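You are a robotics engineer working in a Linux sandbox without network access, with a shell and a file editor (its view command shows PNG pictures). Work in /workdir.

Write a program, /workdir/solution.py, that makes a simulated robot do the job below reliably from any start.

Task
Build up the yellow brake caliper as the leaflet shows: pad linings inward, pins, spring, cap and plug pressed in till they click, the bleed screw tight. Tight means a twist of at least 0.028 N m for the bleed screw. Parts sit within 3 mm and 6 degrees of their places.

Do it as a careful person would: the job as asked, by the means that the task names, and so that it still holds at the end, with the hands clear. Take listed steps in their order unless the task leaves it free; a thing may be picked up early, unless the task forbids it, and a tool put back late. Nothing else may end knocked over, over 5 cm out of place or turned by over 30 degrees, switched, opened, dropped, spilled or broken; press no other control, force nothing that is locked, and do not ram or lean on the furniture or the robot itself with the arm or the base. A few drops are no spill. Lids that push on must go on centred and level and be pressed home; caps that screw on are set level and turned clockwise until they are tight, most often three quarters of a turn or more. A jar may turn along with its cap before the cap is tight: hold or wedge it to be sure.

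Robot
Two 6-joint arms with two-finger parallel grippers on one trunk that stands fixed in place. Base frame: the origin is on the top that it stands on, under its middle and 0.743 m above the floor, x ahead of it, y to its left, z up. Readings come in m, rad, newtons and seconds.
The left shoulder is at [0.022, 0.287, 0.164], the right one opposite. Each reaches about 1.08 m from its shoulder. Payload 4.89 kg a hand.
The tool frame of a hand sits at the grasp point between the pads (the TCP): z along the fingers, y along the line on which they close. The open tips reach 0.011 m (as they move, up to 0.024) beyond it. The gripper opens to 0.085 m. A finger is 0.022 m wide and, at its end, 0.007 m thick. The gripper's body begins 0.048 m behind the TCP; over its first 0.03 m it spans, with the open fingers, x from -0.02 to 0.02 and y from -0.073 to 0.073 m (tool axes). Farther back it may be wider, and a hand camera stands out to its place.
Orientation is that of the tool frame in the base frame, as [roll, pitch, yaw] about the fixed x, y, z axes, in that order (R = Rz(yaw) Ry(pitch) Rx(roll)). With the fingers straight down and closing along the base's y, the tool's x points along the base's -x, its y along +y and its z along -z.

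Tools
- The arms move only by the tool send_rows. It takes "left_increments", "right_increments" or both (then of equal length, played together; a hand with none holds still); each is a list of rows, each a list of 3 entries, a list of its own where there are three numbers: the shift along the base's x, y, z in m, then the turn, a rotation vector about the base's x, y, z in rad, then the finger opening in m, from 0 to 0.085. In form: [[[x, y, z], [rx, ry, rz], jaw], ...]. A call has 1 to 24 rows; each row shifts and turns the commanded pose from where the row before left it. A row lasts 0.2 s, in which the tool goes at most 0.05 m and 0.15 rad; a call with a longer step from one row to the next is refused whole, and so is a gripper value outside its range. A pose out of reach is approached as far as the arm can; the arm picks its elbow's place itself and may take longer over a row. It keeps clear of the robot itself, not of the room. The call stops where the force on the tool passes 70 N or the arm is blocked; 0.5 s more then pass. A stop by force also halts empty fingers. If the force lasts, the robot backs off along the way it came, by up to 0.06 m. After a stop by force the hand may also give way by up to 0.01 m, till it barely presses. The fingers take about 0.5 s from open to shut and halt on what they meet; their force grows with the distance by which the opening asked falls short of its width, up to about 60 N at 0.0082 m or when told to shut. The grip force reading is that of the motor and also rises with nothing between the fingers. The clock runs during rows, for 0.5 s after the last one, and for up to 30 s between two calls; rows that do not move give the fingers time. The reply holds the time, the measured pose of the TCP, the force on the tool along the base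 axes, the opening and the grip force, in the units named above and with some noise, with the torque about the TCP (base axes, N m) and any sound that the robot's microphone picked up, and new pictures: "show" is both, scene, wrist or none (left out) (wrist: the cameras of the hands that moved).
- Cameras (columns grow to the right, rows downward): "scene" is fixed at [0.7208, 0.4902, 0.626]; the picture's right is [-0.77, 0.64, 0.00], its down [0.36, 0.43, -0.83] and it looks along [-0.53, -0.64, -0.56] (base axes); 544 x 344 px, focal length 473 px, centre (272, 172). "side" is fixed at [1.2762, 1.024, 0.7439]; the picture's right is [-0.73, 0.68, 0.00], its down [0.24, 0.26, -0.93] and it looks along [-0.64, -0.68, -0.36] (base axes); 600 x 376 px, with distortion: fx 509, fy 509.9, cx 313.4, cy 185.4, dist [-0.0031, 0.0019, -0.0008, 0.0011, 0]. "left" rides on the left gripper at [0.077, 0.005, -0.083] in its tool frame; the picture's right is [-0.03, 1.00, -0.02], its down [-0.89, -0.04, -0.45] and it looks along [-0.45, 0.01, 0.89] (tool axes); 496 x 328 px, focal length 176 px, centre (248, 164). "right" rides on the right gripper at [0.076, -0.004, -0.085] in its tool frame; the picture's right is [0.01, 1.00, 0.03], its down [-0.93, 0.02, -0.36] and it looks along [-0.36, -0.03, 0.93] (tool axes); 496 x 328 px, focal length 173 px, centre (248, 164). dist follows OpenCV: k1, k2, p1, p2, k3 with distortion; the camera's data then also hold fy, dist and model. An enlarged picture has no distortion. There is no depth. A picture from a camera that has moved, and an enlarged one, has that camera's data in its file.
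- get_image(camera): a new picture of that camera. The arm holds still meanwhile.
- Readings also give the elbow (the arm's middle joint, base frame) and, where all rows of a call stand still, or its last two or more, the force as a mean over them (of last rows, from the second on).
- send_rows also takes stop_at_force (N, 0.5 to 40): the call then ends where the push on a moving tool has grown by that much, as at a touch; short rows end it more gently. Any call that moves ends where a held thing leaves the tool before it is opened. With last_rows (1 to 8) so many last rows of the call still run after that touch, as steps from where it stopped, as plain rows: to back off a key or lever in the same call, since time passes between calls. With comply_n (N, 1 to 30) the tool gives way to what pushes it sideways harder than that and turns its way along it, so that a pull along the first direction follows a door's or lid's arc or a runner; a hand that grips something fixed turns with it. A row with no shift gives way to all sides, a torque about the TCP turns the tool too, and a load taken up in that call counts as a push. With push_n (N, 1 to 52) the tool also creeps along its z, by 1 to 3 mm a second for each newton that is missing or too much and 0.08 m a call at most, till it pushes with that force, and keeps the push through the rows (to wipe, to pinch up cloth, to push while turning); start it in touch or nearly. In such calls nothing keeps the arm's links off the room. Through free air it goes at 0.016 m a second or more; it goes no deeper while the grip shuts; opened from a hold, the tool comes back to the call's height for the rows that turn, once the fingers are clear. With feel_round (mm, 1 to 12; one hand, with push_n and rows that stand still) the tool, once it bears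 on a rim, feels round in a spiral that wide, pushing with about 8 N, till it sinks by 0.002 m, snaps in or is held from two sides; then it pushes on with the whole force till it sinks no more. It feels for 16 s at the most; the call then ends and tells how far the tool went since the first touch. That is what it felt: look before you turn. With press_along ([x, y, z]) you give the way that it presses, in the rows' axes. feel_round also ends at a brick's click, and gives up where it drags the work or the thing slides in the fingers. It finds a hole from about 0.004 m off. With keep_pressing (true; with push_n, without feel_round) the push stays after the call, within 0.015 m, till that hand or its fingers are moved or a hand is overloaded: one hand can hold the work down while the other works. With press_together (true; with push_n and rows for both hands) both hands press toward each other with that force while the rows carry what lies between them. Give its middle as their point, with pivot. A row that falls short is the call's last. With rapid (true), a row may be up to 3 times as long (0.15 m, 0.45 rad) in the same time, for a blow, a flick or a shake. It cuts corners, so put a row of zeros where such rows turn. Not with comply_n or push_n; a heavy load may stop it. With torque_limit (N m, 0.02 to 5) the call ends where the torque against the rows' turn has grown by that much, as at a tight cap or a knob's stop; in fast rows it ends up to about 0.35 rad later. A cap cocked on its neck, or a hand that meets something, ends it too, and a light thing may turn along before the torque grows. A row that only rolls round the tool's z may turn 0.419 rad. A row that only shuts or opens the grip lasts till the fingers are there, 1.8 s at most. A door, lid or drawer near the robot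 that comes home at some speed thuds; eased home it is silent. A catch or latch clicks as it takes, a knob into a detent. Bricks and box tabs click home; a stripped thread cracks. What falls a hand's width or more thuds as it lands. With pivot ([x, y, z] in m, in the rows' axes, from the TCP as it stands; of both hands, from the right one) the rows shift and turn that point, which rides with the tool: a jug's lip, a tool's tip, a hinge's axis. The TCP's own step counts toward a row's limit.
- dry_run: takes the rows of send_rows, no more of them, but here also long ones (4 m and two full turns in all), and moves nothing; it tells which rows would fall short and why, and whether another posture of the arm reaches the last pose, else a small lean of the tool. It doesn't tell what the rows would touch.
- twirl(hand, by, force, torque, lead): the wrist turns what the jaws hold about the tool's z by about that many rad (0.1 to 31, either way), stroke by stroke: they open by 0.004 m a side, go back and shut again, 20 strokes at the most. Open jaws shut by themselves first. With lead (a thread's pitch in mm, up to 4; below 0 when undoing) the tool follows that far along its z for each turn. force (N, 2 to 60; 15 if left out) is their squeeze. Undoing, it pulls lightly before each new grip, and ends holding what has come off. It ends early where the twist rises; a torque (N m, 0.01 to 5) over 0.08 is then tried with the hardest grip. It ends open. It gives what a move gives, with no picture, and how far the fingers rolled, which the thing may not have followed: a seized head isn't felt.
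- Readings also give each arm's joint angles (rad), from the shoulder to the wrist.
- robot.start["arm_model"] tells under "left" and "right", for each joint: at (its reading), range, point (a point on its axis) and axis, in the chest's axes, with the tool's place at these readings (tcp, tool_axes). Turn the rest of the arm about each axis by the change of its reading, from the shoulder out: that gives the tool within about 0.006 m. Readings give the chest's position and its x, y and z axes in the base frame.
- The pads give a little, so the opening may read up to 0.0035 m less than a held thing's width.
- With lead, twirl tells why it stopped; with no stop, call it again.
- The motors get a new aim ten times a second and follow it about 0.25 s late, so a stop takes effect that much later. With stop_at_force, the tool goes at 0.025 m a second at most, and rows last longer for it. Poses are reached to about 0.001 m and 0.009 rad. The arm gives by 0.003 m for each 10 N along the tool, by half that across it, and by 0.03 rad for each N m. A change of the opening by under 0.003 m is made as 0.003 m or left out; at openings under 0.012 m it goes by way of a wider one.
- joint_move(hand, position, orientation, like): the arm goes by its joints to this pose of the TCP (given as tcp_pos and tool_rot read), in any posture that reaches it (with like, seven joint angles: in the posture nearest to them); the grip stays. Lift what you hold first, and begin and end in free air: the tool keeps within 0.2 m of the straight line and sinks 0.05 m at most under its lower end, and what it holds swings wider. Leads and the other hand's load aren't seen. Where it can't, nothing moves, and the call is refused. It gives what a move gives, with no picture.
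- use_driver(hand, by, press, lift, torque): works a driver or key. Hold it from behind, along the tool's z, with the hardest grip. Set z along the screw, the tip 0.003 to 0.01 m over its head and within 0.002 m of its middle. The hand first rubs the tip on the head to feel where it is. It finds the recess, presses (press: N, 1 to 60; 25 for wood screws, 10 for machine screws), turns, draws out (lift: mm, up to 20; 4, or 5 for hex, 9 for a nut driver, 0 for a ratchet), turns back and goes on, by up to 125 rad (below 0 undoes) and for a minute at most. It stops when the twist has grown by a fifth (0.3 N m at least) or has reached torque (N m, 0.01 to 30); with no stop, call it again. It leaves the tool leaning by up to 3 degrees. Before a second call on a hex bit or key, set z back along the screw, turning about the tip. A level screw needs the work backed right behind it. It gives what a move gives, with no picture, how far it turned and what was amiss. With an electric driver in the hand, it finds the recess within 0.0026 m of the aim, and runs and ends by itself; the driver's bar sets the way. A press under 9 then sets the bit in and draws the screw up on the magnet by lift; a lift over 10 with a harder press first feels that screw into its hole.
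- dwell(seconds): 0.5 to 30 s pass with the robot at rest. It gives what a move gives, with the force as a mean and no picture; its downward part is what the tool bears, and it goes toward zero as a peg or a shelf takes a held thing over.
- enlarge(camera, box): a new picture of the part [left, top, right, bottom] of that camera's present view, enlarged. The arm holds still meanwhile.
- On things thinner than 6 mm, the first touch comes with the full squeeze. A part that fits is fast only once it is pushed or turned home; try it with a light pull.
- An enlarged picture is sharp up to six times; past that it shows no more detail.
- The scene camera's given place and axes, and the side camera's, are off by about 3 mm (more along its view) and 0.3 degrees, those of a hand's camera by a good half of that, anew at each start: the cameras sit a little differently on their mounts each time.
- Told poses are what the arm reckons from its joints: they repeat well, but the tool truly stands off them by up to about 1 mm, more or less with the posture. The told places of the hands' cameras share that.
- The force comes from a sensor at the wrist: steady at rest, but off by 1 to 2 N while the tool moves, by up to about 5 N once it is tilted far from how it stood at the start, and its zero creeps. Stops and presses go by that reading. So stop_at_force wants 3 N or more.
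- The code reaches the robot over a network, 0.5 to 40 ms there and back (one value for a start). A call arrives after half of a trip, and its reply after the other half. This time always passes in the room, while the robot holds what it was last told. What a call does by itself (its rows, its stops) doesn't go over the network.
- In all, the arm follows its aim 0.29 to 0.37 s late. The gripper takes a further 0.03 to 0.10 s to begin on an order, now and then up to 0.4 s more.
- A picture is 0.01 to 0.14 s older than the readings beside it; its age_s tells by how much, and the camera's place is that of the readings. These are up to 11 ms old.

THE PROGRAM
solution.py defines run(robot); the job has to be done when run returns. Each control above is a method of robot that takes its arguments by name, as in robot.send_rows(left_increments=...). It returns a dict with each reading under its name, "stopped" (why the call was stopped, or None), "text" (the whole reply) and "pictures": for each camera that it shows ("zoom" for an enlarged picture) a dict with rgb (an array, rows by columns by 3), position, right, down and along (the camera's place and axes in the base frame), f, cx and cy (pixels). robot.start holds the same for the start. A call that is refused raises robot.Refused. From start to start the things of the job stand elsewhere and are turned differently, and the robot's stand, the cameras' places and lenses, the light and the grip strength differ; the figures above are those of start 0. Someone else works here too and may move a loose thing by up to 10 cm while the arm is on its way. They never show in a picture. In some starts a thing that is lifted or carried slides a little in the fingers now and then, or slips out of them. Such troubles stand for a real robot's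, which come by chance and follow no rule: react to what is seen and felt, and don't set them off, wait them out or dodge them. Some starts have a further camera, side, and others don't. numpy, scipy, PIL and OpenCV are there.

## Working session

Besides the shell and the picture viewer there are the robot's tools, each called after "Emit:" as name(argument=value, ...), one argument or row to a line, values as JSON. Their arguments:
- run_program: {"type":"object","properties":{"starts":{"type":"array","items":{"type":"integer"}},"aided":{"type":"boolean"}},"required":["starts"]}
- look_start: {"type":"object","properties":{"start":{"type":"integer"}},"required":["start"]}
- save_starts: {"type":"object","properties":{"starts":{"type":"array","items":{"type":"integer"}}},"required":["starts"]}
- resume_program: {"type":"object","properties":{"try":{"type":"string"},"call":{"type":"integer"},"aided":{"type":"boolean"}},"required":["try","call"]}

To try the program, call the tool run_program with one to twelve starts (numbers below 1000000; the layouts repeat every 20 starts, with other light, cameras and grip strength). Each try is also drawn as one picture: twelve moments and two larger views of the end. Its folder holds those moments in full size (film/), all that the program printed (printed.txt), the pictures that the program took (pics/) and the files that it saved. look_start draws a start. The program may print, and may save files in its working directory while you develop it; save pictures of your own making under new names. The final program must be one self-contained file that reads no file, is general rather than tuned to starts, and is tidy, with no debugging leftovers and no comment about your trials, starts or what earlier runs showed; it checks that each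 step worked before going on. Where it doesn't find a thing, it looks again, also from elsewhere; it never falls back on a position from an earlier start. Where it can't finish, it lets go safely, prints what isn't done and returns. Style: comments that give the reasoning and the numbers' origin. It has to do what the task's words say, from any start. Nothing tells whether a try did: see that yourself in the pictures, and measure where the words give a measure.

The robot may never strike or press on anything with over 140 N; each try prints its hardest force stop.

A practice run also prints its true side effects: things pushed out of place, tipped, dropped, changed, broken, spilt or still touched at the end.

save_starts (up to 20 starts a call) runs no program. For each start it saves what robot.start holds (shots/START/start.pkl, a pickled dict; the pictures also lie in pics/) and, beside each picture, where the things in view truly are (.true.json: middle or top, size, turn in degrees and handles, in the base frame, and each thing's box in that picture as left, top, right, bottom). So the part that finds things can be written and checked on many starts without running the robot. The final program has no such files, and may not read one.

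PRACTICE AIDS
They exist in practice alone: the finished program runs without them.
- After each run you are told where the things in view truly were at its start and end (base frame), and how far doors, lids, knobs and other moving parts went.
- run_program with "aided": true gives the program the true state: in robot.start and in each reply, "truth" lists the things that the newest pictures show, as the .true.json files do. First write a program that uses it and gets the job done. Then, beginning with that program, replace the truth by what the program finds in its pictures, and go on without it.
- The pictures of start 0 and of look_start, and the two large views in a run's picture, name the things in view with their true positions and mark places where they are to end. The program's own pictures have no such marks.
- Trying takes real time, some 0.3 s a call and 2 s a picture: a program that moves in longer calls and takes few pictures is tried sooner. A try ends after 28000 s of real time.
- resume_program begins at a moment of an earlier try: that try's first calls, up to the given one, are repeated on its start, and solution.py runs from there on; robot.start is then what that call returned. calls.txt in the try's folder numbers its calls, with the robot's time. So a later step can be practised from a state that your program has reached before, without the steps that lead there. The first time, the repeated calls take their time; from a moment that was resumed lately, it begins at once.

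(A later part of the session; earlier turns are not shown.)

```bash
cd /workdir && wc -l src/*.py && cat mk.sh && cat src/h_room.py
```

```text
   100 src/a_head.py
   113 src/b_shape.py
   156 src/c_models.py
    96 src/d_arm.py
   247 src/e_vision.py
   225 src/f_search.py
   147 src/g_rig.py
    84 src/h_room.py
   125 src/i_bench.py
   243 src/j_parts.py
   279 src/k_survey.py
   365 src/l_job.py
  2180 total
#!/bin/bash
# mk.sh [extra dev files]: builds solution.py from src (plus the extras)
cd /workdir; cat src/*.py > solution.py
for f in "$@"; do echo >> solution.py; cat dev/$f >> solution.py; done
python -m py_compile solution.py && wc -l solution.py
# ---------------------------------------------------------------------------------------------
# Getting about: room for the arms, and ways through it
# ---------------------------------------------------------------------------------------------

ROOM_WANTED = 0.02       # round the arms, and round the fingers while they travel
ROOM_AT_WORK = 1.5 * MM  # round the fingers at a part or a seat


class Room:
    """The free space between things, the bench top, the mast and the other arm's balls."""

    def __init__(self, things, bench, balls):
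        self.tree = cKDTree(np.vstack([9 * Z] + [thing.pose.out(points) for thing in things
                                                 for points in (thing.shape.skin, thing.shape.corners)]))
        self.bench, self.balls = bench, np.vstack([MAST, balls])

    def gaps(self, balls):
        to_things = self.tree.query(balls[:, :3], distance_upper_bound=0.12)[0]
        return np.minimum(np.minimum(to_things, balls[:, 2] - self.bench) - balls[:, 3],
                          gaps_between(balls, self.balls))

    def around(self, posture, jaw, at_fingers=ROOM_WANTED):
        """1 if the arm has all the room wanted, 0 if it touches."""
        if not posture.reached:
            return -9.0
        balls = hand_balls(round(jaw, 3))
        wanted = np.interp(balls[:, 2], [-0.09, -0.02], [ROOM_WANTED, at_fingers])
        shoulder, upper_arm, *rest = posture.arm
        hand = posture.carried(balls)
        hand_gaps = np.minimum(self.gaps(hand), gaps_between(hand, np.vstack([shoulder, upper_arm])))
        return min(1.0, (hand_gaps / wanted).min(), self.gaps(np.vstack([upper_arm, *rest])).min() / ROOM_WANTED)

    def for_jaws(self, tool, wide, shut):
        """The same for the pads as they shut, by their exact shape."""
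        near = self.tree.data[[0] + self.tree.query_ball_point(tool.p, 0.04)]
        return min(1.0, jaws_sweep(wide, shut).clearance(tool.into(near)) / ROOM_AT_WORK)

    def along(self, hand, path, jaw, load):
        """The room at each pose of a path: for the arm, and for its load (balls in the tool frame)."""
        postures = [Posture(hand, pose) for pose in path]
        return np.array([(self.around(posture, jaw), self.gaps(posture.carried(load)).min(initial=ROOM_WANTED) / ROOM_WANTED)
                         for posture in postures])

    def way(self, hand, start, goal, jaw, load, reaches):
        """The poses on the way from one to another that has the most room for the least detour: up,
        across and down, if need be by a bow out to the front. Only close to an end that is tight
        itself may it be tight. Returns None if there is no such way that the arm also reaches."""
        at_ends = self.along(hand, [start, goal], jaw, load)
        best_worth, best = -math.inf, None
        for bow, rise in sorted(itertools.product((0, 0.08, 0.2), (0, 0.04, 0.1, 0.16, 0.24, 0.32, 0.42)), key=sum):
            if at_ends[1, 0] < -0.2 or best_worth > at_ends.min(0).mean() + 1 - bow - rise:
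                break
            level = min(start.p[2], goal.p[2]) + rise
            first, last = (pose.shifted(max(0, level - pose.p[2]) * Z) for pose in (start, goal))
            corners = [first, first.shifted(bow * X), last.shifted(bow * X), last]
            across = [pose for a, b in zip(corners, corners[1:]) for pose in swung(hand, a, b)] or [last]
            up, down = swung(hand, start, first), swung(hand, last, goal)
            path = up + across + down
            room = self.along(hand, path, jaw, load)
            apart = np.array([[norm((pose.p - end.p)[:2]) + 0.05 * norm(pose.R - end.R) for end in (start, goal)] for pose in path])
            needed = (at_ends - 0.2 + apart[..., None] / 0.1).min(1).clip(None, 0.2)
            worth = room.min(0).mean() + room[len(up):len(up + across)].min() - bow - rise
            if worth > best_worth and np.all(room > needed) and reaches(hand, path):
                best_worth, best = worth, path + [goal]
        return best


def swung(hand, start, goal):
    """Tool poses, about a row apart, between two. Swing and roll change evenly, so the wrist turns
    the way round that its joint allows."""
    first, last = bearings(hand, start), bearings(hand, goal)
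    leans = [turn_between(np.eye(3), held_out(hand, *at).R.T @ pose.R) for at, pose in ((first, start), (last, goal))]
    swing, _, _, roll = last - first
    count = math.ceil(max(1.2 * norm(goal.p - start.p) / ROW_SHIFT,
                          (abs(swing - roll) + norm(leans[1] - leans[0])) / ROW_TURN) - 1e-3)
    return [held_out(hand, *(first + t * (last - first))) @ Pose(ZERO, turn((1 - t) * leans[0] + t * leans[1]))
            for t in np.linspace(0, 1, count + 1)[1:]]


def parked(hand, swing):
    """An arm folded up high, over all that stands on the bench and over the other arm's wrist."""
    return held_out(hand, swing, 0.27, 0.6, -1.5)
```

```bash
cd /workdir && cat src/k_survey.py src/f_search.py
```

```text
# ---------------------------------------------------------------------------------------------
# Finding the things
# ---------------------------------------------------------------------------------------------

# The share of its edges that is found for a thing that is there is 0.5 to 0.9, by chance under 0.4.
SURE, LIKELY = 0.53, 0.42
PLAIN = 0.62  # the same for the best of the many poses that are tried for a loose part
WORK_RADIUS = 0.6  # the job's things stand round the caliper; what is further off is another's


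class Survey:
    """Finds the things on the bench and keeps their places up to date."""

    def __init__(self, bench, parts):
        self.bench, self.rig, self.parts = bench, bench.rig, parts
        self.caliper, self.leaflet, self.block, self.rack = self.large = [
            Body(shape, None) for shape in (CALIPER, LEAFLET, BLOCK, RACK)]
        bench.things = self.large + parts
        self.wide_shots = [shot for shot in self.rig.first_shots if shot.camera.name != "side"]
        self.caliper_shots = []
        self.calibrated = set()

    def look_around(self):
        """Finds the large things. Till then the arms only draw back, rise and roll."""
        wanted = ((self.caliper, YELLOW), (self.leaflet, PAPER), (self.block, WOOD), (self.rack, WOOD))
        for furthest, height, rolls in ((0.45, 0.5, (-1.5, -2.85)), (0.35, 0.62, (-2.2, 0)), (0.27, 0.42, (-1, -2))):
            for roll in rolls:
                for hand in HANDS:
                    swing, reach, _, _ = bearings(hand, self.wide_shots[0].tools[hand])
                    goal = held_out(hand, swing, np.clip(reach - 0.04, 0.22, furthest), height, roll)
                    self.rig.move(hand, *swung(hand, self.rig.tool(hand), goal))
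                self.wide_shots += [self.rig.shot(hand) for hand in HANDS]
            self.wide_shots.append(self.rig.shot("scene"))
            if all(thing.pose or self.find_upright(thing, colour) for thing, colour in wanted):
                return
        raise Trouble("the caliper, the leaflet, the block and the rack were not all found")

    def candidates(self, shape, colour, count):
        """Poses on the bench where the colours suggest such a thing."""
        places = ColourMap(self.wide_shots, self.bench.height).places(
            shape, colour, self.bench.size, [thing for thing in self.large if thing.pose])
        return itertools.islice((pose for pose in itertools.islice(places, 40) if self.is_near(pose.p)), count)

    def is_near(self, place):
        return not self.caliper.pose or norm(place - self.caliper.pose.p) < WORK_RADIUS

    def find_upright(self, thing, colour):
        """Tries the likely places of a thing with close-ups from all cameras, where they stand."""
        shape, others, found = thing.shape, self.bench.others(thing), []
        # The caliper tells the bench's height and the size; only the leaflet has a size of its own.
        doubts = doubt(0.01, 0.004 if shape is CALIPER else 0.001, 0, 0.1, 0.04 * (shape in (CALIPER, LEAFLET)))
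        for guess in self.candidates(shape, colour, 5):
            if thing is self.leaflet:
                shots = self.wide_shots[-8:]
                poses = [pose for size in (0.95, 1, 1.06) for pose in spun(Pose(guess.p, guess.R, size), range(-12, 13, 4))]
            else:
                shots = self.rig.close_ups(self.rig.cameras, guess.out(shape.skin[::20]), 0.05, others)
                poses = spun(guess, [half + angle for half in (0, 180) for angle in range(-40, 41, 8)])
            body = match_among(shape, poses, shots, 0.02 + shape.radius / 8, doubts, others)
            if thing is self.caliper and calibrated_fit(body, shots, doubts, [*2 * NEAR, *NEAR]) < LIKELY:
                for camera in self.rig.cameras.values():
                    camera.reset()
            found.append((body, shots))
            if body.match > (LIKELY if thing is self.caliper else SURE):
                break
        best, shots = max(found, key=lambda entry: entry[0].match, default=(thing, []))
        if best.match < LIKELY:
            return False
        thing.pose = best.pose
        if thing is self.caliper:
            self.bench.height, self.bench.size, self.caliper_shots = thing.pose.p[2], thing.pose.s, shots
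            balance(thing, shots, others)
        right_way_round(thing, shots, doubts, others)
        if thing is self.rack:
            self.sort_out(thing, shots)  # the pads stand tall enough to be in an arm's way
        return True

    def calibrate(self, hand):
        """Looks at the caliper from three sides and at the hand's own fingers. That gives the true
        seat of its camera, and the caliper's place and size to about half a millimetre."""
        bench, rig, caliper = self.bench, self.rig, self.caliper
        if hand in self.calibrated:
            return
        # A sideways step gives the depth, a half turn the camera's own offset.
        poses = [pose for roll, aside in ((-1.5, 0.09), (-1.5, -0.09), (1.5, 0.09))
                 for pose in sorted(bench.viewpoints(hand, caliper.pose.p, aside),
                                    key=lambda pose: abs(Posture(hand, pose).roll - roll) + 10 * pose.p[2])[:1]]
        bench.make_way(hand, poses)
        rig.grip(hand, WIDE_OPEN)
        shots = []
        for pose in poses:
            bench.travel(hand, pose)
            shots += rig.close_ups([hand], caliper.pose.out(CALIPER.skin[::20]), 5 * MM)
        pads = box((-0.011, 0.011), (-0.05, 0.05), (-0.027, 0.011))
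        shots += rig.close_ups([hand], rig.tool(hand).out(pads), 4 * MM)
        doubts = doubt(0.01, 0.01, 0.001, 0.05, 0.03)
        self.caliper_shots += shots
        calibrated_fit(caliper, self.caliper_shots, doubts, [*2 * NEAR, *NEAR], bench.others())
        if judge(caliper, shots, bench.others()) < LIKELY:
            raise Trouble("the caliper does not show clearly from close by")
        self.calibrated.add(hand)
        balance(caliper, shots, bench.others(caliper))
        rise = caliper.pose.p[2] - bench.height
        bench.height, bench.size = caliper.pose.p[2], caliper.pose.s
        for thing in bench.others(caliper, self.leaflet):
            thing.pose = Pose(thing.pose.p + rise * Z, thing.pose.R, bench.size)

    def sort_out(self, holder, shots):
        """Looks in a holder's places for those of its parts that have yet to be seen."""
        for part in self.parts:
            shape, homes, play = HOMES.get(part.shape, (None,) * 3)
            if shape is not holder.shape or part.pose:
                continue
            if homes:
                poses, enough = [holder.pose @ home for home in homes], 0.3 if part.shape is PAD else LIKELY
                points = np.vstack([pose.out(part.shape.patch.corners) for pose in poses])
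                closer = self.rig.close_ups([shot.camera.name for shot in shots], points, play)
                body = self.best_of(part, poses, play, closer or shots)
                body.match *= part.trust(body)
            else:
                body, enough = self.spot(part, shots[0]), PLAIN
            part.pose = body.pose if body.match >= enough else None

    def best_of(self, part, poses, reach, shots):
        """The best match for a part so far round some poses."""
        others, doubts = self.bench.others(part), doubt(3 * MM, 0.4 * MM, 0.003, 0.1)
        body = match_among(part.shape, poses, shots, reach, doubts, others, part.kind.colour)
        if body.pose:
            body.match *= self.colour_weight(part, body, shots)
        return body

    def colour_weight(self, part, body, shots):
        """A match for a part counts for half where its colour does not show."""
        return min(1, 0.5 + 1.7 * max(tint(body, shot, part.kind.colour, self.bench.others(part)) for shot in shots))

    def confirm(self, part, shots):
        """Whether a part still lies where it was seen, give or take a few mm; measures it anew."""
        poses = spun(part.pose, (-20, 0, 20) if part.shape is SCREW else (0,))
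        body = max((self.best_of(part, poses, reach, shots) for reach in (0, 5 * MM)), key=lambda body: body.match)
        if body.match >= LIKELY:
            part.pose = body.pose
        return body.match >= LIKELY

    def spot(self, part, shot):
        """Looks closely at whatever has a part's colour and breadth in a picture from above, and
        tries it in each way that it can lie on what is there. Returns the best match."""
        bench, patch, colour = self.bench, part.shape.patch, part.kind.colour
        others, best, looks = bench.others(part), Body(part.shape, None), 0
        breadth = math.sqrt(np.sort(np.ptp(patch.corners, axis=0))[:2].prod())
        scale = shot.scale(shot.at_height(shot.size / 2, bench.height))
        for pixel in itertools.islice(blobs(shot, colour, breadth * scale), 30):
            ray = shot.at_height(pixel, bench.height + np.arange(0.25, 110, 0.5) * MM)
            free = ray[shot.shows(ray, self.large)]
            if not len(free) or not shot.shows(ray[8:9], [self.leaflet])[0] or not self.is_near(free[0]):
                continue
            for close in self.rig.close_ups([shot.camera.name], free[:20], 2 * part.shape.radius):
                for rest in RESTS[part.shape]:
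                    poses = spun(upright(free[0], 0, bench.size) @ rest, range(0, 360, 6 if part.shape.radius > 0.03 else 15))
                    middles = [pose.out(patch.middle) for pose in poses]
                    poses = [pose.shifted(shot.at_height(pixel, middle[2]) - middle) for pose, middle in zip(poses, middles)]
                    body = self.best_of(part, poses, patch.radius, [close])
                    if body.match > best.match:
                        ground = BENCH if len(free) == len(ray) else WOOD
                        body.match = plainness(body, close, ground, others) * part.trust(body)
                    best = max(best, body, key=lambda body: body.match)
            looks += 1
            if best.match > PLAIN or looks == 8:
                break
        return best

    def in_hole(self, part, shots, likely=()):
        """The best match for a part that sits in the caliper, at a likely pose or anywhere along its
        way in: the fingers may have slid along it, and a click takes it in by itself."""
        backs = np.arange(0, part.kind.stroke, 5 * MM)
        return self.settled(part, [*likely, *(on_way(part, part.seat, self.caliper, back) for back in backs)], shots)

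    def settled(self, part, poses, shots):
        """Fits a part that sits in its hole, from several first poses; the first is the likeliest.
        The hole holds it sideways but lets it tilt: a pin that is half out droops by some 4 degrees."""
        kind, caliper = part.kind, self.caliper.pose
        mouth = Pose(caliper.out(part.seat.out(kind.nose) - (kind.stroke - 6 * MM) * kind.way), caliper.R)
        play = 2 * MM if part.shape in (PAD, SPRING) else 0.3 * MM
        doubts = np.array([*np.maximum(play, 3 * MM * np.abs(kind.way)), 0.04, 0.04, 0.1 if part.shape is SCREW else 0.02, 0])
        turns = {PIN: [ZERO, 4 * X], SCREW: [ZERO, -20 * Z, 20 * Z]}.get(part.shape, [ZERO])
        bodies = [Body(part.shape, mouth @ at(0, 0, 0, 0, by) @ mouth.inverse() @ pose) for pose in poses for by in turns]
        for body in bodies:
            fit(body, shots, doubts, NEAR, self.bench.others(part), hinge=mouth)
            if part.shape in (PLUG, CAP):  # the bare boss and screw have much the same outlines
                body.match *= self.colour_weight(part, body, shots)
        # A pose that is mostly hidden matches too easily, so the number of edge points counts as well.
        return max(bodies, key=lambda body: (
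            body.match + 0.15 * math.log1p(body.points) + 0.04 * (body in bodies[:len(turns)])))

    def follow(self, holder, shots):
        """Measures a holder again, as someone may have moved it along with what is on it."""
        before, others = holder.pose, self.bench.others(holder)
        riders = [part for part in others if part in self.parts and
                  np.all(np.abs(before.into(part.pose.p)[:2]) < holder.shape.corners.max(0)[:2])]
        doubts, near = doubt(5 * MM, 0.3 * MM, 0, 0.05), Body(holder.shape, before)
        if fit(near, shots, doubts, NEAR, others) < LIKELY and near.points > 100:
            near = match_among(holder.shape, spun(before, range(-40, 41, 5)), shots, 0.11, doubts, self.large[:2])
        if near.match > LIKELY and near.points > 100:
            holder.pose = near.pose
            for part in riders:
                part.pose = holder.pose @ before.inverse() @ part.pose

    def places_for(self, part):
        """Where to look: where it last was, in its holder, where its colour shows, round the caliper."""
        yield from part.traces[:2]
        yield from (holder.pose.p for holder in self.large if holder.shape is HOMES.get(part.shape, [None])[0])
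        self.wide_shots += [self.rig.shot(name) for name in (*HANDS, "scene")]
        since_moved = self.wide_shots[-3:] if part.traces else self.wide_shots
        specks = ColourMap(since_moved, self.bench.height).specks(part.kind.colour, self.large)
        yield from itertools.islice(filter(self.is_near, itertools.islice(specks, 20)), 3)
        yield from (self.caliper.pose.out((x, y, 0)) for x in (-0.2, 0.2, 0, -0.4, 0.4) for y in (0.12, -0.08))

    def find(self, part):
        """Looks for a part from above, place after place, till it is sure or has looked everywhere."""
        seen, found = [], [Body(part.shape, None)]
        for place in self.places_for(part):
            place = place * (1, 1, 0) + self.bench.height * Z
            under_leaflet = LEAFLET.clearance(self.leaflet.pose.into([place])) < 0.01
            if under_leaflet or any(norm(place - other) < 0.04 for other in seen):
                continue
            seen.append(place)
            for shot in self.bench.look_at(place, 0.12):
                for holder in (self.block, self.rack):
                    if norm(holder.pose.p - place) < 0.2:
                        self.follow(holder, [shot])
                        self.sort_out(holder, [shot])
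                if part.pose:
                    return
                if part.traces and norm(self.caliper.pose.p - place) < 0.12:
                    seated = (self.caliper.pose @ part.seat).out(part.shape.skin)
                    found.append(self.in_hole(part, self.close_look(shot.camera.name, seated, part.kind.stroke)))
                if found[-1].match < PLAIN:
                    found.append(self.spot(part, shot))
            if found[-1].match > PLAIN:
                break
        best = max(found, key=lambda body: body.match)
        if best.match < LIKELY:
            raise Trouble("it was not found")
        part.pose = best.pose

    def tell_ends(self, cap):
        """Settles which way round the cap lies. Its ends have the same outline, but the open one is
        half as bright in the middle as on its rim, or less; the closed one is even."""
        shots = self.rig.close_ups([self.bench.busy], cap.pose.out(CAP.skin), 8 * MM)
        if not shots or abs(unit(cap.pose.into(shots[0].pose.p))[2]) < 0.45:
            self.bench.look_at(cap.pose.out(0.16 * Z), 0.05)
            shots = self.rig.close_ups([self.bench.busy], cap.pose.out(CAP.skin), 8 * MM)
        if shots and self.confirm(cap, shots):
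            shot, top_shows = shots[0], cap.pose.into(shots[0].pose.p)[2] > 0
            rings = (cap.pose.out(MM * circle(ZERO if top_shows else -CAP_LENGTH * Z, 2, radius)) for radius in (2.4, 5.2))
            middle, rim = (np.median(sample(shot.smooth(0.7)[0], shot.project(ring))) for ring in rings)
            if (middle < 0.7 * rim) == top_shows:
                cap.pose = cap.pose @ at(0, 0, -CAP_LENGTH, 0, 180 * Y)

    def clearings(self):
        """Three free places of the bench near the caliper."""
        places = ColourMap(self.wide_shots, self.bench.height).clearings(self.caliper.pose.p, self.large)
        return list(itertools.islice(places, 3))

    def close_look(self, hand, points, margin=0.025):
        """Close-ups near the caliper, from the hand and the fixed cameras. An arm's told pose is off
        by up to 1 mm, so the caliper is measured anew by its camera, and the others are tied to that."""
        caliper, fixed = self.caliper, [name for name in self.rig.cameras if name not in HANDS]
        covers = [thing for thing in self.bench.things if thing.pose and thing is not caliper]
        shots = self.rig.close_ups([hand], points, max(margin, 0.025))
        if hand in self.calibrated:
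            fit(caliper, shots, doubt(0.7 * MM, 0.1 * MM, 0, 0.001), FINE, covers)
        for shot in self.rig.close_ups(fixed, points, max(margin, 0.025), [self.leaflet]):
            gauge = Body(CALIPER, caliper.pose)
            if fit(gauge, [shot], doubt(1.5 * MM, 1.5 * MM), NEAR[1:], covers) > LIKELY:
                shot.told = shot.told.shifted(caliper.pose.p - gauge.pose.p)
                shots.append(shot)
        return shots


# ---------------------------------------------------------------------------------------------
# Searching: colour tells roughly where a thing may be, its edges tell whether it is there
# ---------------------------------------------------------------------------------------------

# Ranges of log(blue / red), log(green / red) and log(brightness). They hold for a camera that shows
# the caliper's grey plate in these proportions, with a margin for the shifts of the things' colours.
PLATE = np.array([1.055, 1.0, 0.945])
YELLOW = ((-9, -1.2), (-0.8, 0), (3.4, 9))
WOOD = ((-1.15, -0.45), (-0.5, -0.13), (3.9, 9))
PAPER = ((-0.4, 0), (-0.25, 0.08), (4.4, 9))
STEEL = ((-0.45, 0.06), (-0.3, 0.07), (4.2, 9))
BENCH = ((0.04, 0.7), (0.02, 0.5), (3.3, 5.15))
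BRASS = ((-2.3, -0.45), (-0.6, 0), (3.4, 9))
RED = ((-9, -0.7), (-9, -0.7), (3.3, 9))
BLACK = ((-0.6, 0.13), (-0.35, 0.1), (0, 4.3))
DRAB = ((-0.75, 0.12), (-0.38, 0.1), (0, 4.9))
CELL = 6 * MM
BENCH_GRID = np.stack(np.meshgrid(np.arange(-0.45, 0.9, CELL), np.arange(-0.75, 0.75, CELL), [0.0],
                                  indexing="ij"), -1)[:, :, 0]


def likeness(rgb, colour):
    """How well (0..1) pixel values fit a colour's ranges."""
    red, green, blue = np.moveaxis(np.log(rgb + 4), -1, 0)
    result = 1
    for value, (low, high), soft in zip((blue - red, green - red, np.log(rgb.mean(-1) + 4)), colour,
                                        (0.12, 0.08, 0.3)):
        result = result * (0.5 + np.minimum(value - low, high - value) / soft).clip(0, 1)
    return result


def balance(caliper, shots, others):
    """Sets the gains of each camera that has enough of the caliper's plate in view."""
    plate = caliper.pose.out(MM * box(range(-95, 96, 10), range(-65, 66, 10), [6.1]))
    colours = collections.defaultdict(list)
    for shot in shots:
        shown = plate[shot.shows(plate, [caliper, *others])]
        colours[shot.camera] += list(sample(shot.smooth(0.7)[0], shot.project(shown)))
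    for camera, seen in colours.items():
        if len(seen) > 20:
            grey = np.median(seen, 0) + 4
            camera.gains = (PLATE * grey.mean() / grey).clip(0.8, 1.25)


class ColourMap:
    """What several pictures agree on about the colours at some height over the whole bench."""

    def __init__(self, shots, bench):
        self.shots, self.bench = shots, bench

    def level(self, height):
        """For each picture: what it shows over the grid at this height, and how much that counts."""
        points = BENCH_GRID + (self.bench + height) * Z
        views = []
        for shot in self.shots:
            sparse = points[::3, ::3]
            shown = shot.shows(sparse.reshape(-1, 3)).reshape(sparse.shape[:2])
            # A steep view counts for more: less stands in its way.
            steep = unit(shot.pose.p - sparse)[..., 2].clip(0.2)
            weight = cv2.resize((shown * steep).astype(np.float32), points.shape[1::-1])
            views.append((shot.camera.gains * sample(shot.smooth(0.7)[0], shot.project(points)), weight))
        return views

    def of(self, colour, height):
        """The share of the views that show this colour. For the bare bench one view is enough,
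        since a thing beside it may stand in the way of the others."""
        views = self.level(height)
        if colour == BENCH:
            return np.max([likeness(rgb, colour) * (2 * weight).clip(0, 1) for rgb, weight in views], 0)
        return sum(likeness(rgb, colour) * weight for rgb, weight in views) / (
            0.1 + sum(weight for _, weight in views))

    def specks(self, colour, known):
        """Places where a little of this colour has the bare bench around it, the likeliest first."""
        share, bench, around = self.of(colour, 0.01), self.of(BENCH, 0), (round(0.1 / CELL),) * 2
        scores = cv2.GaussianBlur(share * (1 - bench / 2), (0, 0), 1.5) - cv2.blur(share, around)
        scores *= cv2.blur(bench, around)
        for side in MIRROR.values():
            scores[np.abs(BENCH_GRID - SHOULDER * side)[..., :2].max(2) < FOOT_HALF] = 0
        return (place for place, _ in self.peaks(scores[None], known, 0.06))

    def clearings(self, near, known):
        """Places with a hand's span of bare bench around them, those near to a point first."""
        scores = cv2.blur(self.of(BENCH, 0), (round(0.16 / CELL),) * 2)
        scores /= 1 + np.linalg.norm(BENCH_GRID - near, axis=2)
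        return (place for place, _ in self.peaks(scores[None], known, 0.15))

    def peaks(self, scores, known, apart):
        """The places and layers of a stack of maps that score best where no known thing stands."""
        for thing in known:
            local = thing.pose.into(BENCH_GRID)[..., :2]
            scores[:, np.all(np.abs(local) < thing.shape.corners[:, :2].max(0) + 0.01, 2)] = 0
        while True:
            layer, row, column = np.unravel_index(scores.argmax(), scores.shape)
            yield BENCH_GRID[row, column] + self.bench * Z, layer
            scores[:, np.linalg.norm(BENCH_GRID - BENCH_GRID[row, column], axis=2) < apart] = 0

    def places(self, shape, colour, size, known):
        """Upright poses of a thing, the likeliest first: it has its colour, the bench shows around
        it, and no known thing stands there."""
        body = shape.skin[shape.skin[:, 2] > 0.3 * shape.corners[:, 2].max()]
        body = size * body[np.linspace(0, len(body) - 1, 60).astype(int)]
        step = max(0.02, round(body[:, 2].max() / 4, 2))
        angles = np.arange(24) * 15 * DEG
        ring = np.column_stack([np.cos(angles), np.sin(angles), 0 * angles])
        ring /= np.abs(ring).max(1, keepdims=True)
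        half, share = size * shape.corners.max(0), functools.cache(self.of)

        def mean_over(points, tint, yaw):
            return sum(np.roll(share(tint, step * round(z / step)), (-round(x / CELL), -round(y / CELL)), (0, 1))
                       for x, y, z in points @ turn(yaw * Z).T) / len(points)

        scores = np.array([(0.1 + mean_over(body, colour, yaw)) * (
            mean_over(ring * (1.1 * half + 0.01), BENCH, yaw) - mean_over(ring * 0.75 * half, BENCH, yaw) / 2)
            for yaw in angles])
        return (upright(place, angles[layer], size)
                for place, layer in self.peaks(scores, known, min(0.05, 0.6 * shape.radius)))


def edge_field(shot, blur):
    """Per pixel, the way that the picture's edges run near it, as a vector of twice their angle."""
    image, grain = shot.smooth(0.7)
    down, right = np.gradient(image, axis=(0, 1))
    xx, yy, xy = (np.sum(a * b, 2) for a, b in ((right, right), (down, down), (right, down)))
    field = np.dstack([xx - yy, 2 * xy]) / (xx + yy + (2 * grain + 2) ** 2)[..., None]
    field = cv2.GaussianBlur(field, (0, 0), blur) * math.sqrt(1 + blur ** 2 / 2)
    field[[0, -1]] = field[:, [0, -1]] = 0
    return field


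@functools.lru_cache(maxsize=8)
def colour_field(shot, colour):
    field = likeness(shot.camera.gains * shot.smooth(0.7)[0], colour).astype(np.float32)
    field[[0, -1]] = field[:, [0, -1]] = 0
    return field


def blobs(shot, colour, breadth):
    """The pixels where a patch of this colour and about this breadth differs from what lies on all
    sides of it, the plainest first. A mere edge bends the picture's values one way only."""
    values = cv2.GaussianBlur(np.log(shot.rgb.astype(np.float32) + 4), (0, 0), breadth / 3)
    (yy, xy), (_, xx) = (np.gradient(slope, axis=(0, 1)) for slope in np.gradient(values, axis=(0, 1)))
    contrast = np.sqrt((xx * yy - xy ** 2).clip(0)).sum(2) * breadth ** 2
    contrast *= cv2.GaussianBlur(colour_field(shot, colour), (0, 0), breadth / 4)
    while contrast.max() > 0.25:
        pixel = cv2.minMaxLoc(contrast)[3]
        yield np.array(pixel, float)
        cv2.circle(contrast, pixel, round(1.3 * breadth), 0, -1)


def face_points(shape, pose, shot, others):
    """Some points of a shape's coloured patch that nothing else hides."""
    skin = shape.patch.skin
    points = pose.out(0.85 * skin[np.linspace(0, len(skin) - 1, 24).astype(int)] + 0.15 * shape.patch.middle)
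    return points[shot.shows(points, others)]


def tint(body, shot, colour, others):
    """The share of a body that has this colour in the shot."""
    points = face_points(body.shape, body.pose_in(shot), shot, others)
    return sample(colour_field(shot, colour), shot.project(points)).sum() / max(len(points), 4)


def plainness(body, shot, ground, others):
    """How surely (0..1) a matched body is the real thing: its edges are found, it is not mostly
    hidden, and the colour of what it is meant to lie on shows around it."""
    shown = len(outline(body, shot, others)[0]) / max(len(outline(body, shot)[0]), 1)
    rim = cv2.convexHull(shot.project(body.pose.out(body.shape.corners)).astype(np.float32))[:, 0]
    margin = 5 * MM * shot.scale(body.pose.p)
    around = np.vstack([np.linspace(a, b, 1 + int(norm(b - a))) + margin * unit(b - a)[::-1] * (-1, 1)
                        for a, b in zip(rim, np.roll(rim, 1, 0))])
    return body.match * min(1, shown / 0.7) * min(1, 0.6 + 0.5 * sample(colour_field(shot, ground), around).mean())


def sweep(shape, poses, shots, reach, step, others=(), colour=None):
    """Slides each pose over a level grid, so far each way. Returns for each one its best score and
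    place, the best first."""
    line = step * np.arange(-round(reach / step), round(reach / step) + 1)
    results = []
    for pose in poses:
        shifts = box(line, line, [0])
        for twin in (other for other in others if other.shape is shape):
            apart = pose.out(shape.middle) + shifts - twin.pose.out(shape.middle)
            shifts = shifts[np.linalg.norm(apart, axis=1) > 0.02]
        weights = np.ones(len(shifts))
        if colour and len(shifts):
            points = face_points(shape, pose, shots[0], others)
            weights = 1 + sample(colour_field(shots[0], colour), shots[0].project(points + shifts[:, None])).sum(1)
            likeliest = np.argsort(-weights)[:400]
            shifts, weights = shifts[likeliest], weights[likeliest]
        scores = np.zeros(len(shifts))
        for shot in shots:
            scale = shot.scale(pose.out(shape.middle))
            points, _, normals = outline(Body(shape, pose), shot, others, scale * shape.radius / 7)
            if len(points):
                field = edge_field(shot, 2 ** (round(2 * math.log2(max(0.5, 0.5 * step * scale))) / 2))
                twice = np.column_stack([normals[:, 0] ** 2 - normals[:, 1] ** 2, 2 * normals.prod(1)])
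                scores += np.einsum("spk,pk->s", sample(field, shot.project(points + shifts[:, None])), twice)
        if len(shifts):
            results.append(((scores * weights).max(), pose.shifted(shifts[(scores * weights).argmax()])))
    return sorted(results, key=lambda result: -result[0])


def spun(pose, angles):
    """The pose turned about the vertical by each of the angles, in degrees."""
    return [Pose(pose.p, turn(angle * DEG * Z) @ pose.R, pose.s) for angle in angles]


def match_among(shape, poses, shots, reach, doubts, others=(), colour=None):
    """The body that fits the shots best, out of those found by sliding the poses so far."""
    step = 1.3 * MM + shape.radius / 55
    bodies = [Body(shape, pose) for _, pose in sweep(shape, poses, shots, reach, step, others, colour)[:4]]
    for body in bodies:
        fit(body, shots, doubts, step * np.array([2, 1.5, 1, 0.7, 0.4]), others)
    return max(bodies, key=lambda body: body.match, default=Body(shape, None))


def right_way_round(body, shots, doubts, others=()):
    """Settles the way that a nearly symmetric thing faces, by fitting it both ways."""
    twin = Body(body.shape, spun(body.pose, [180])[0])
    if fit(twin, shots, doubts, NEAR, others) > fit(body, shots, doubts, NEAR, others):
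        body.pose, body.match = twin.pose, twin.match
```

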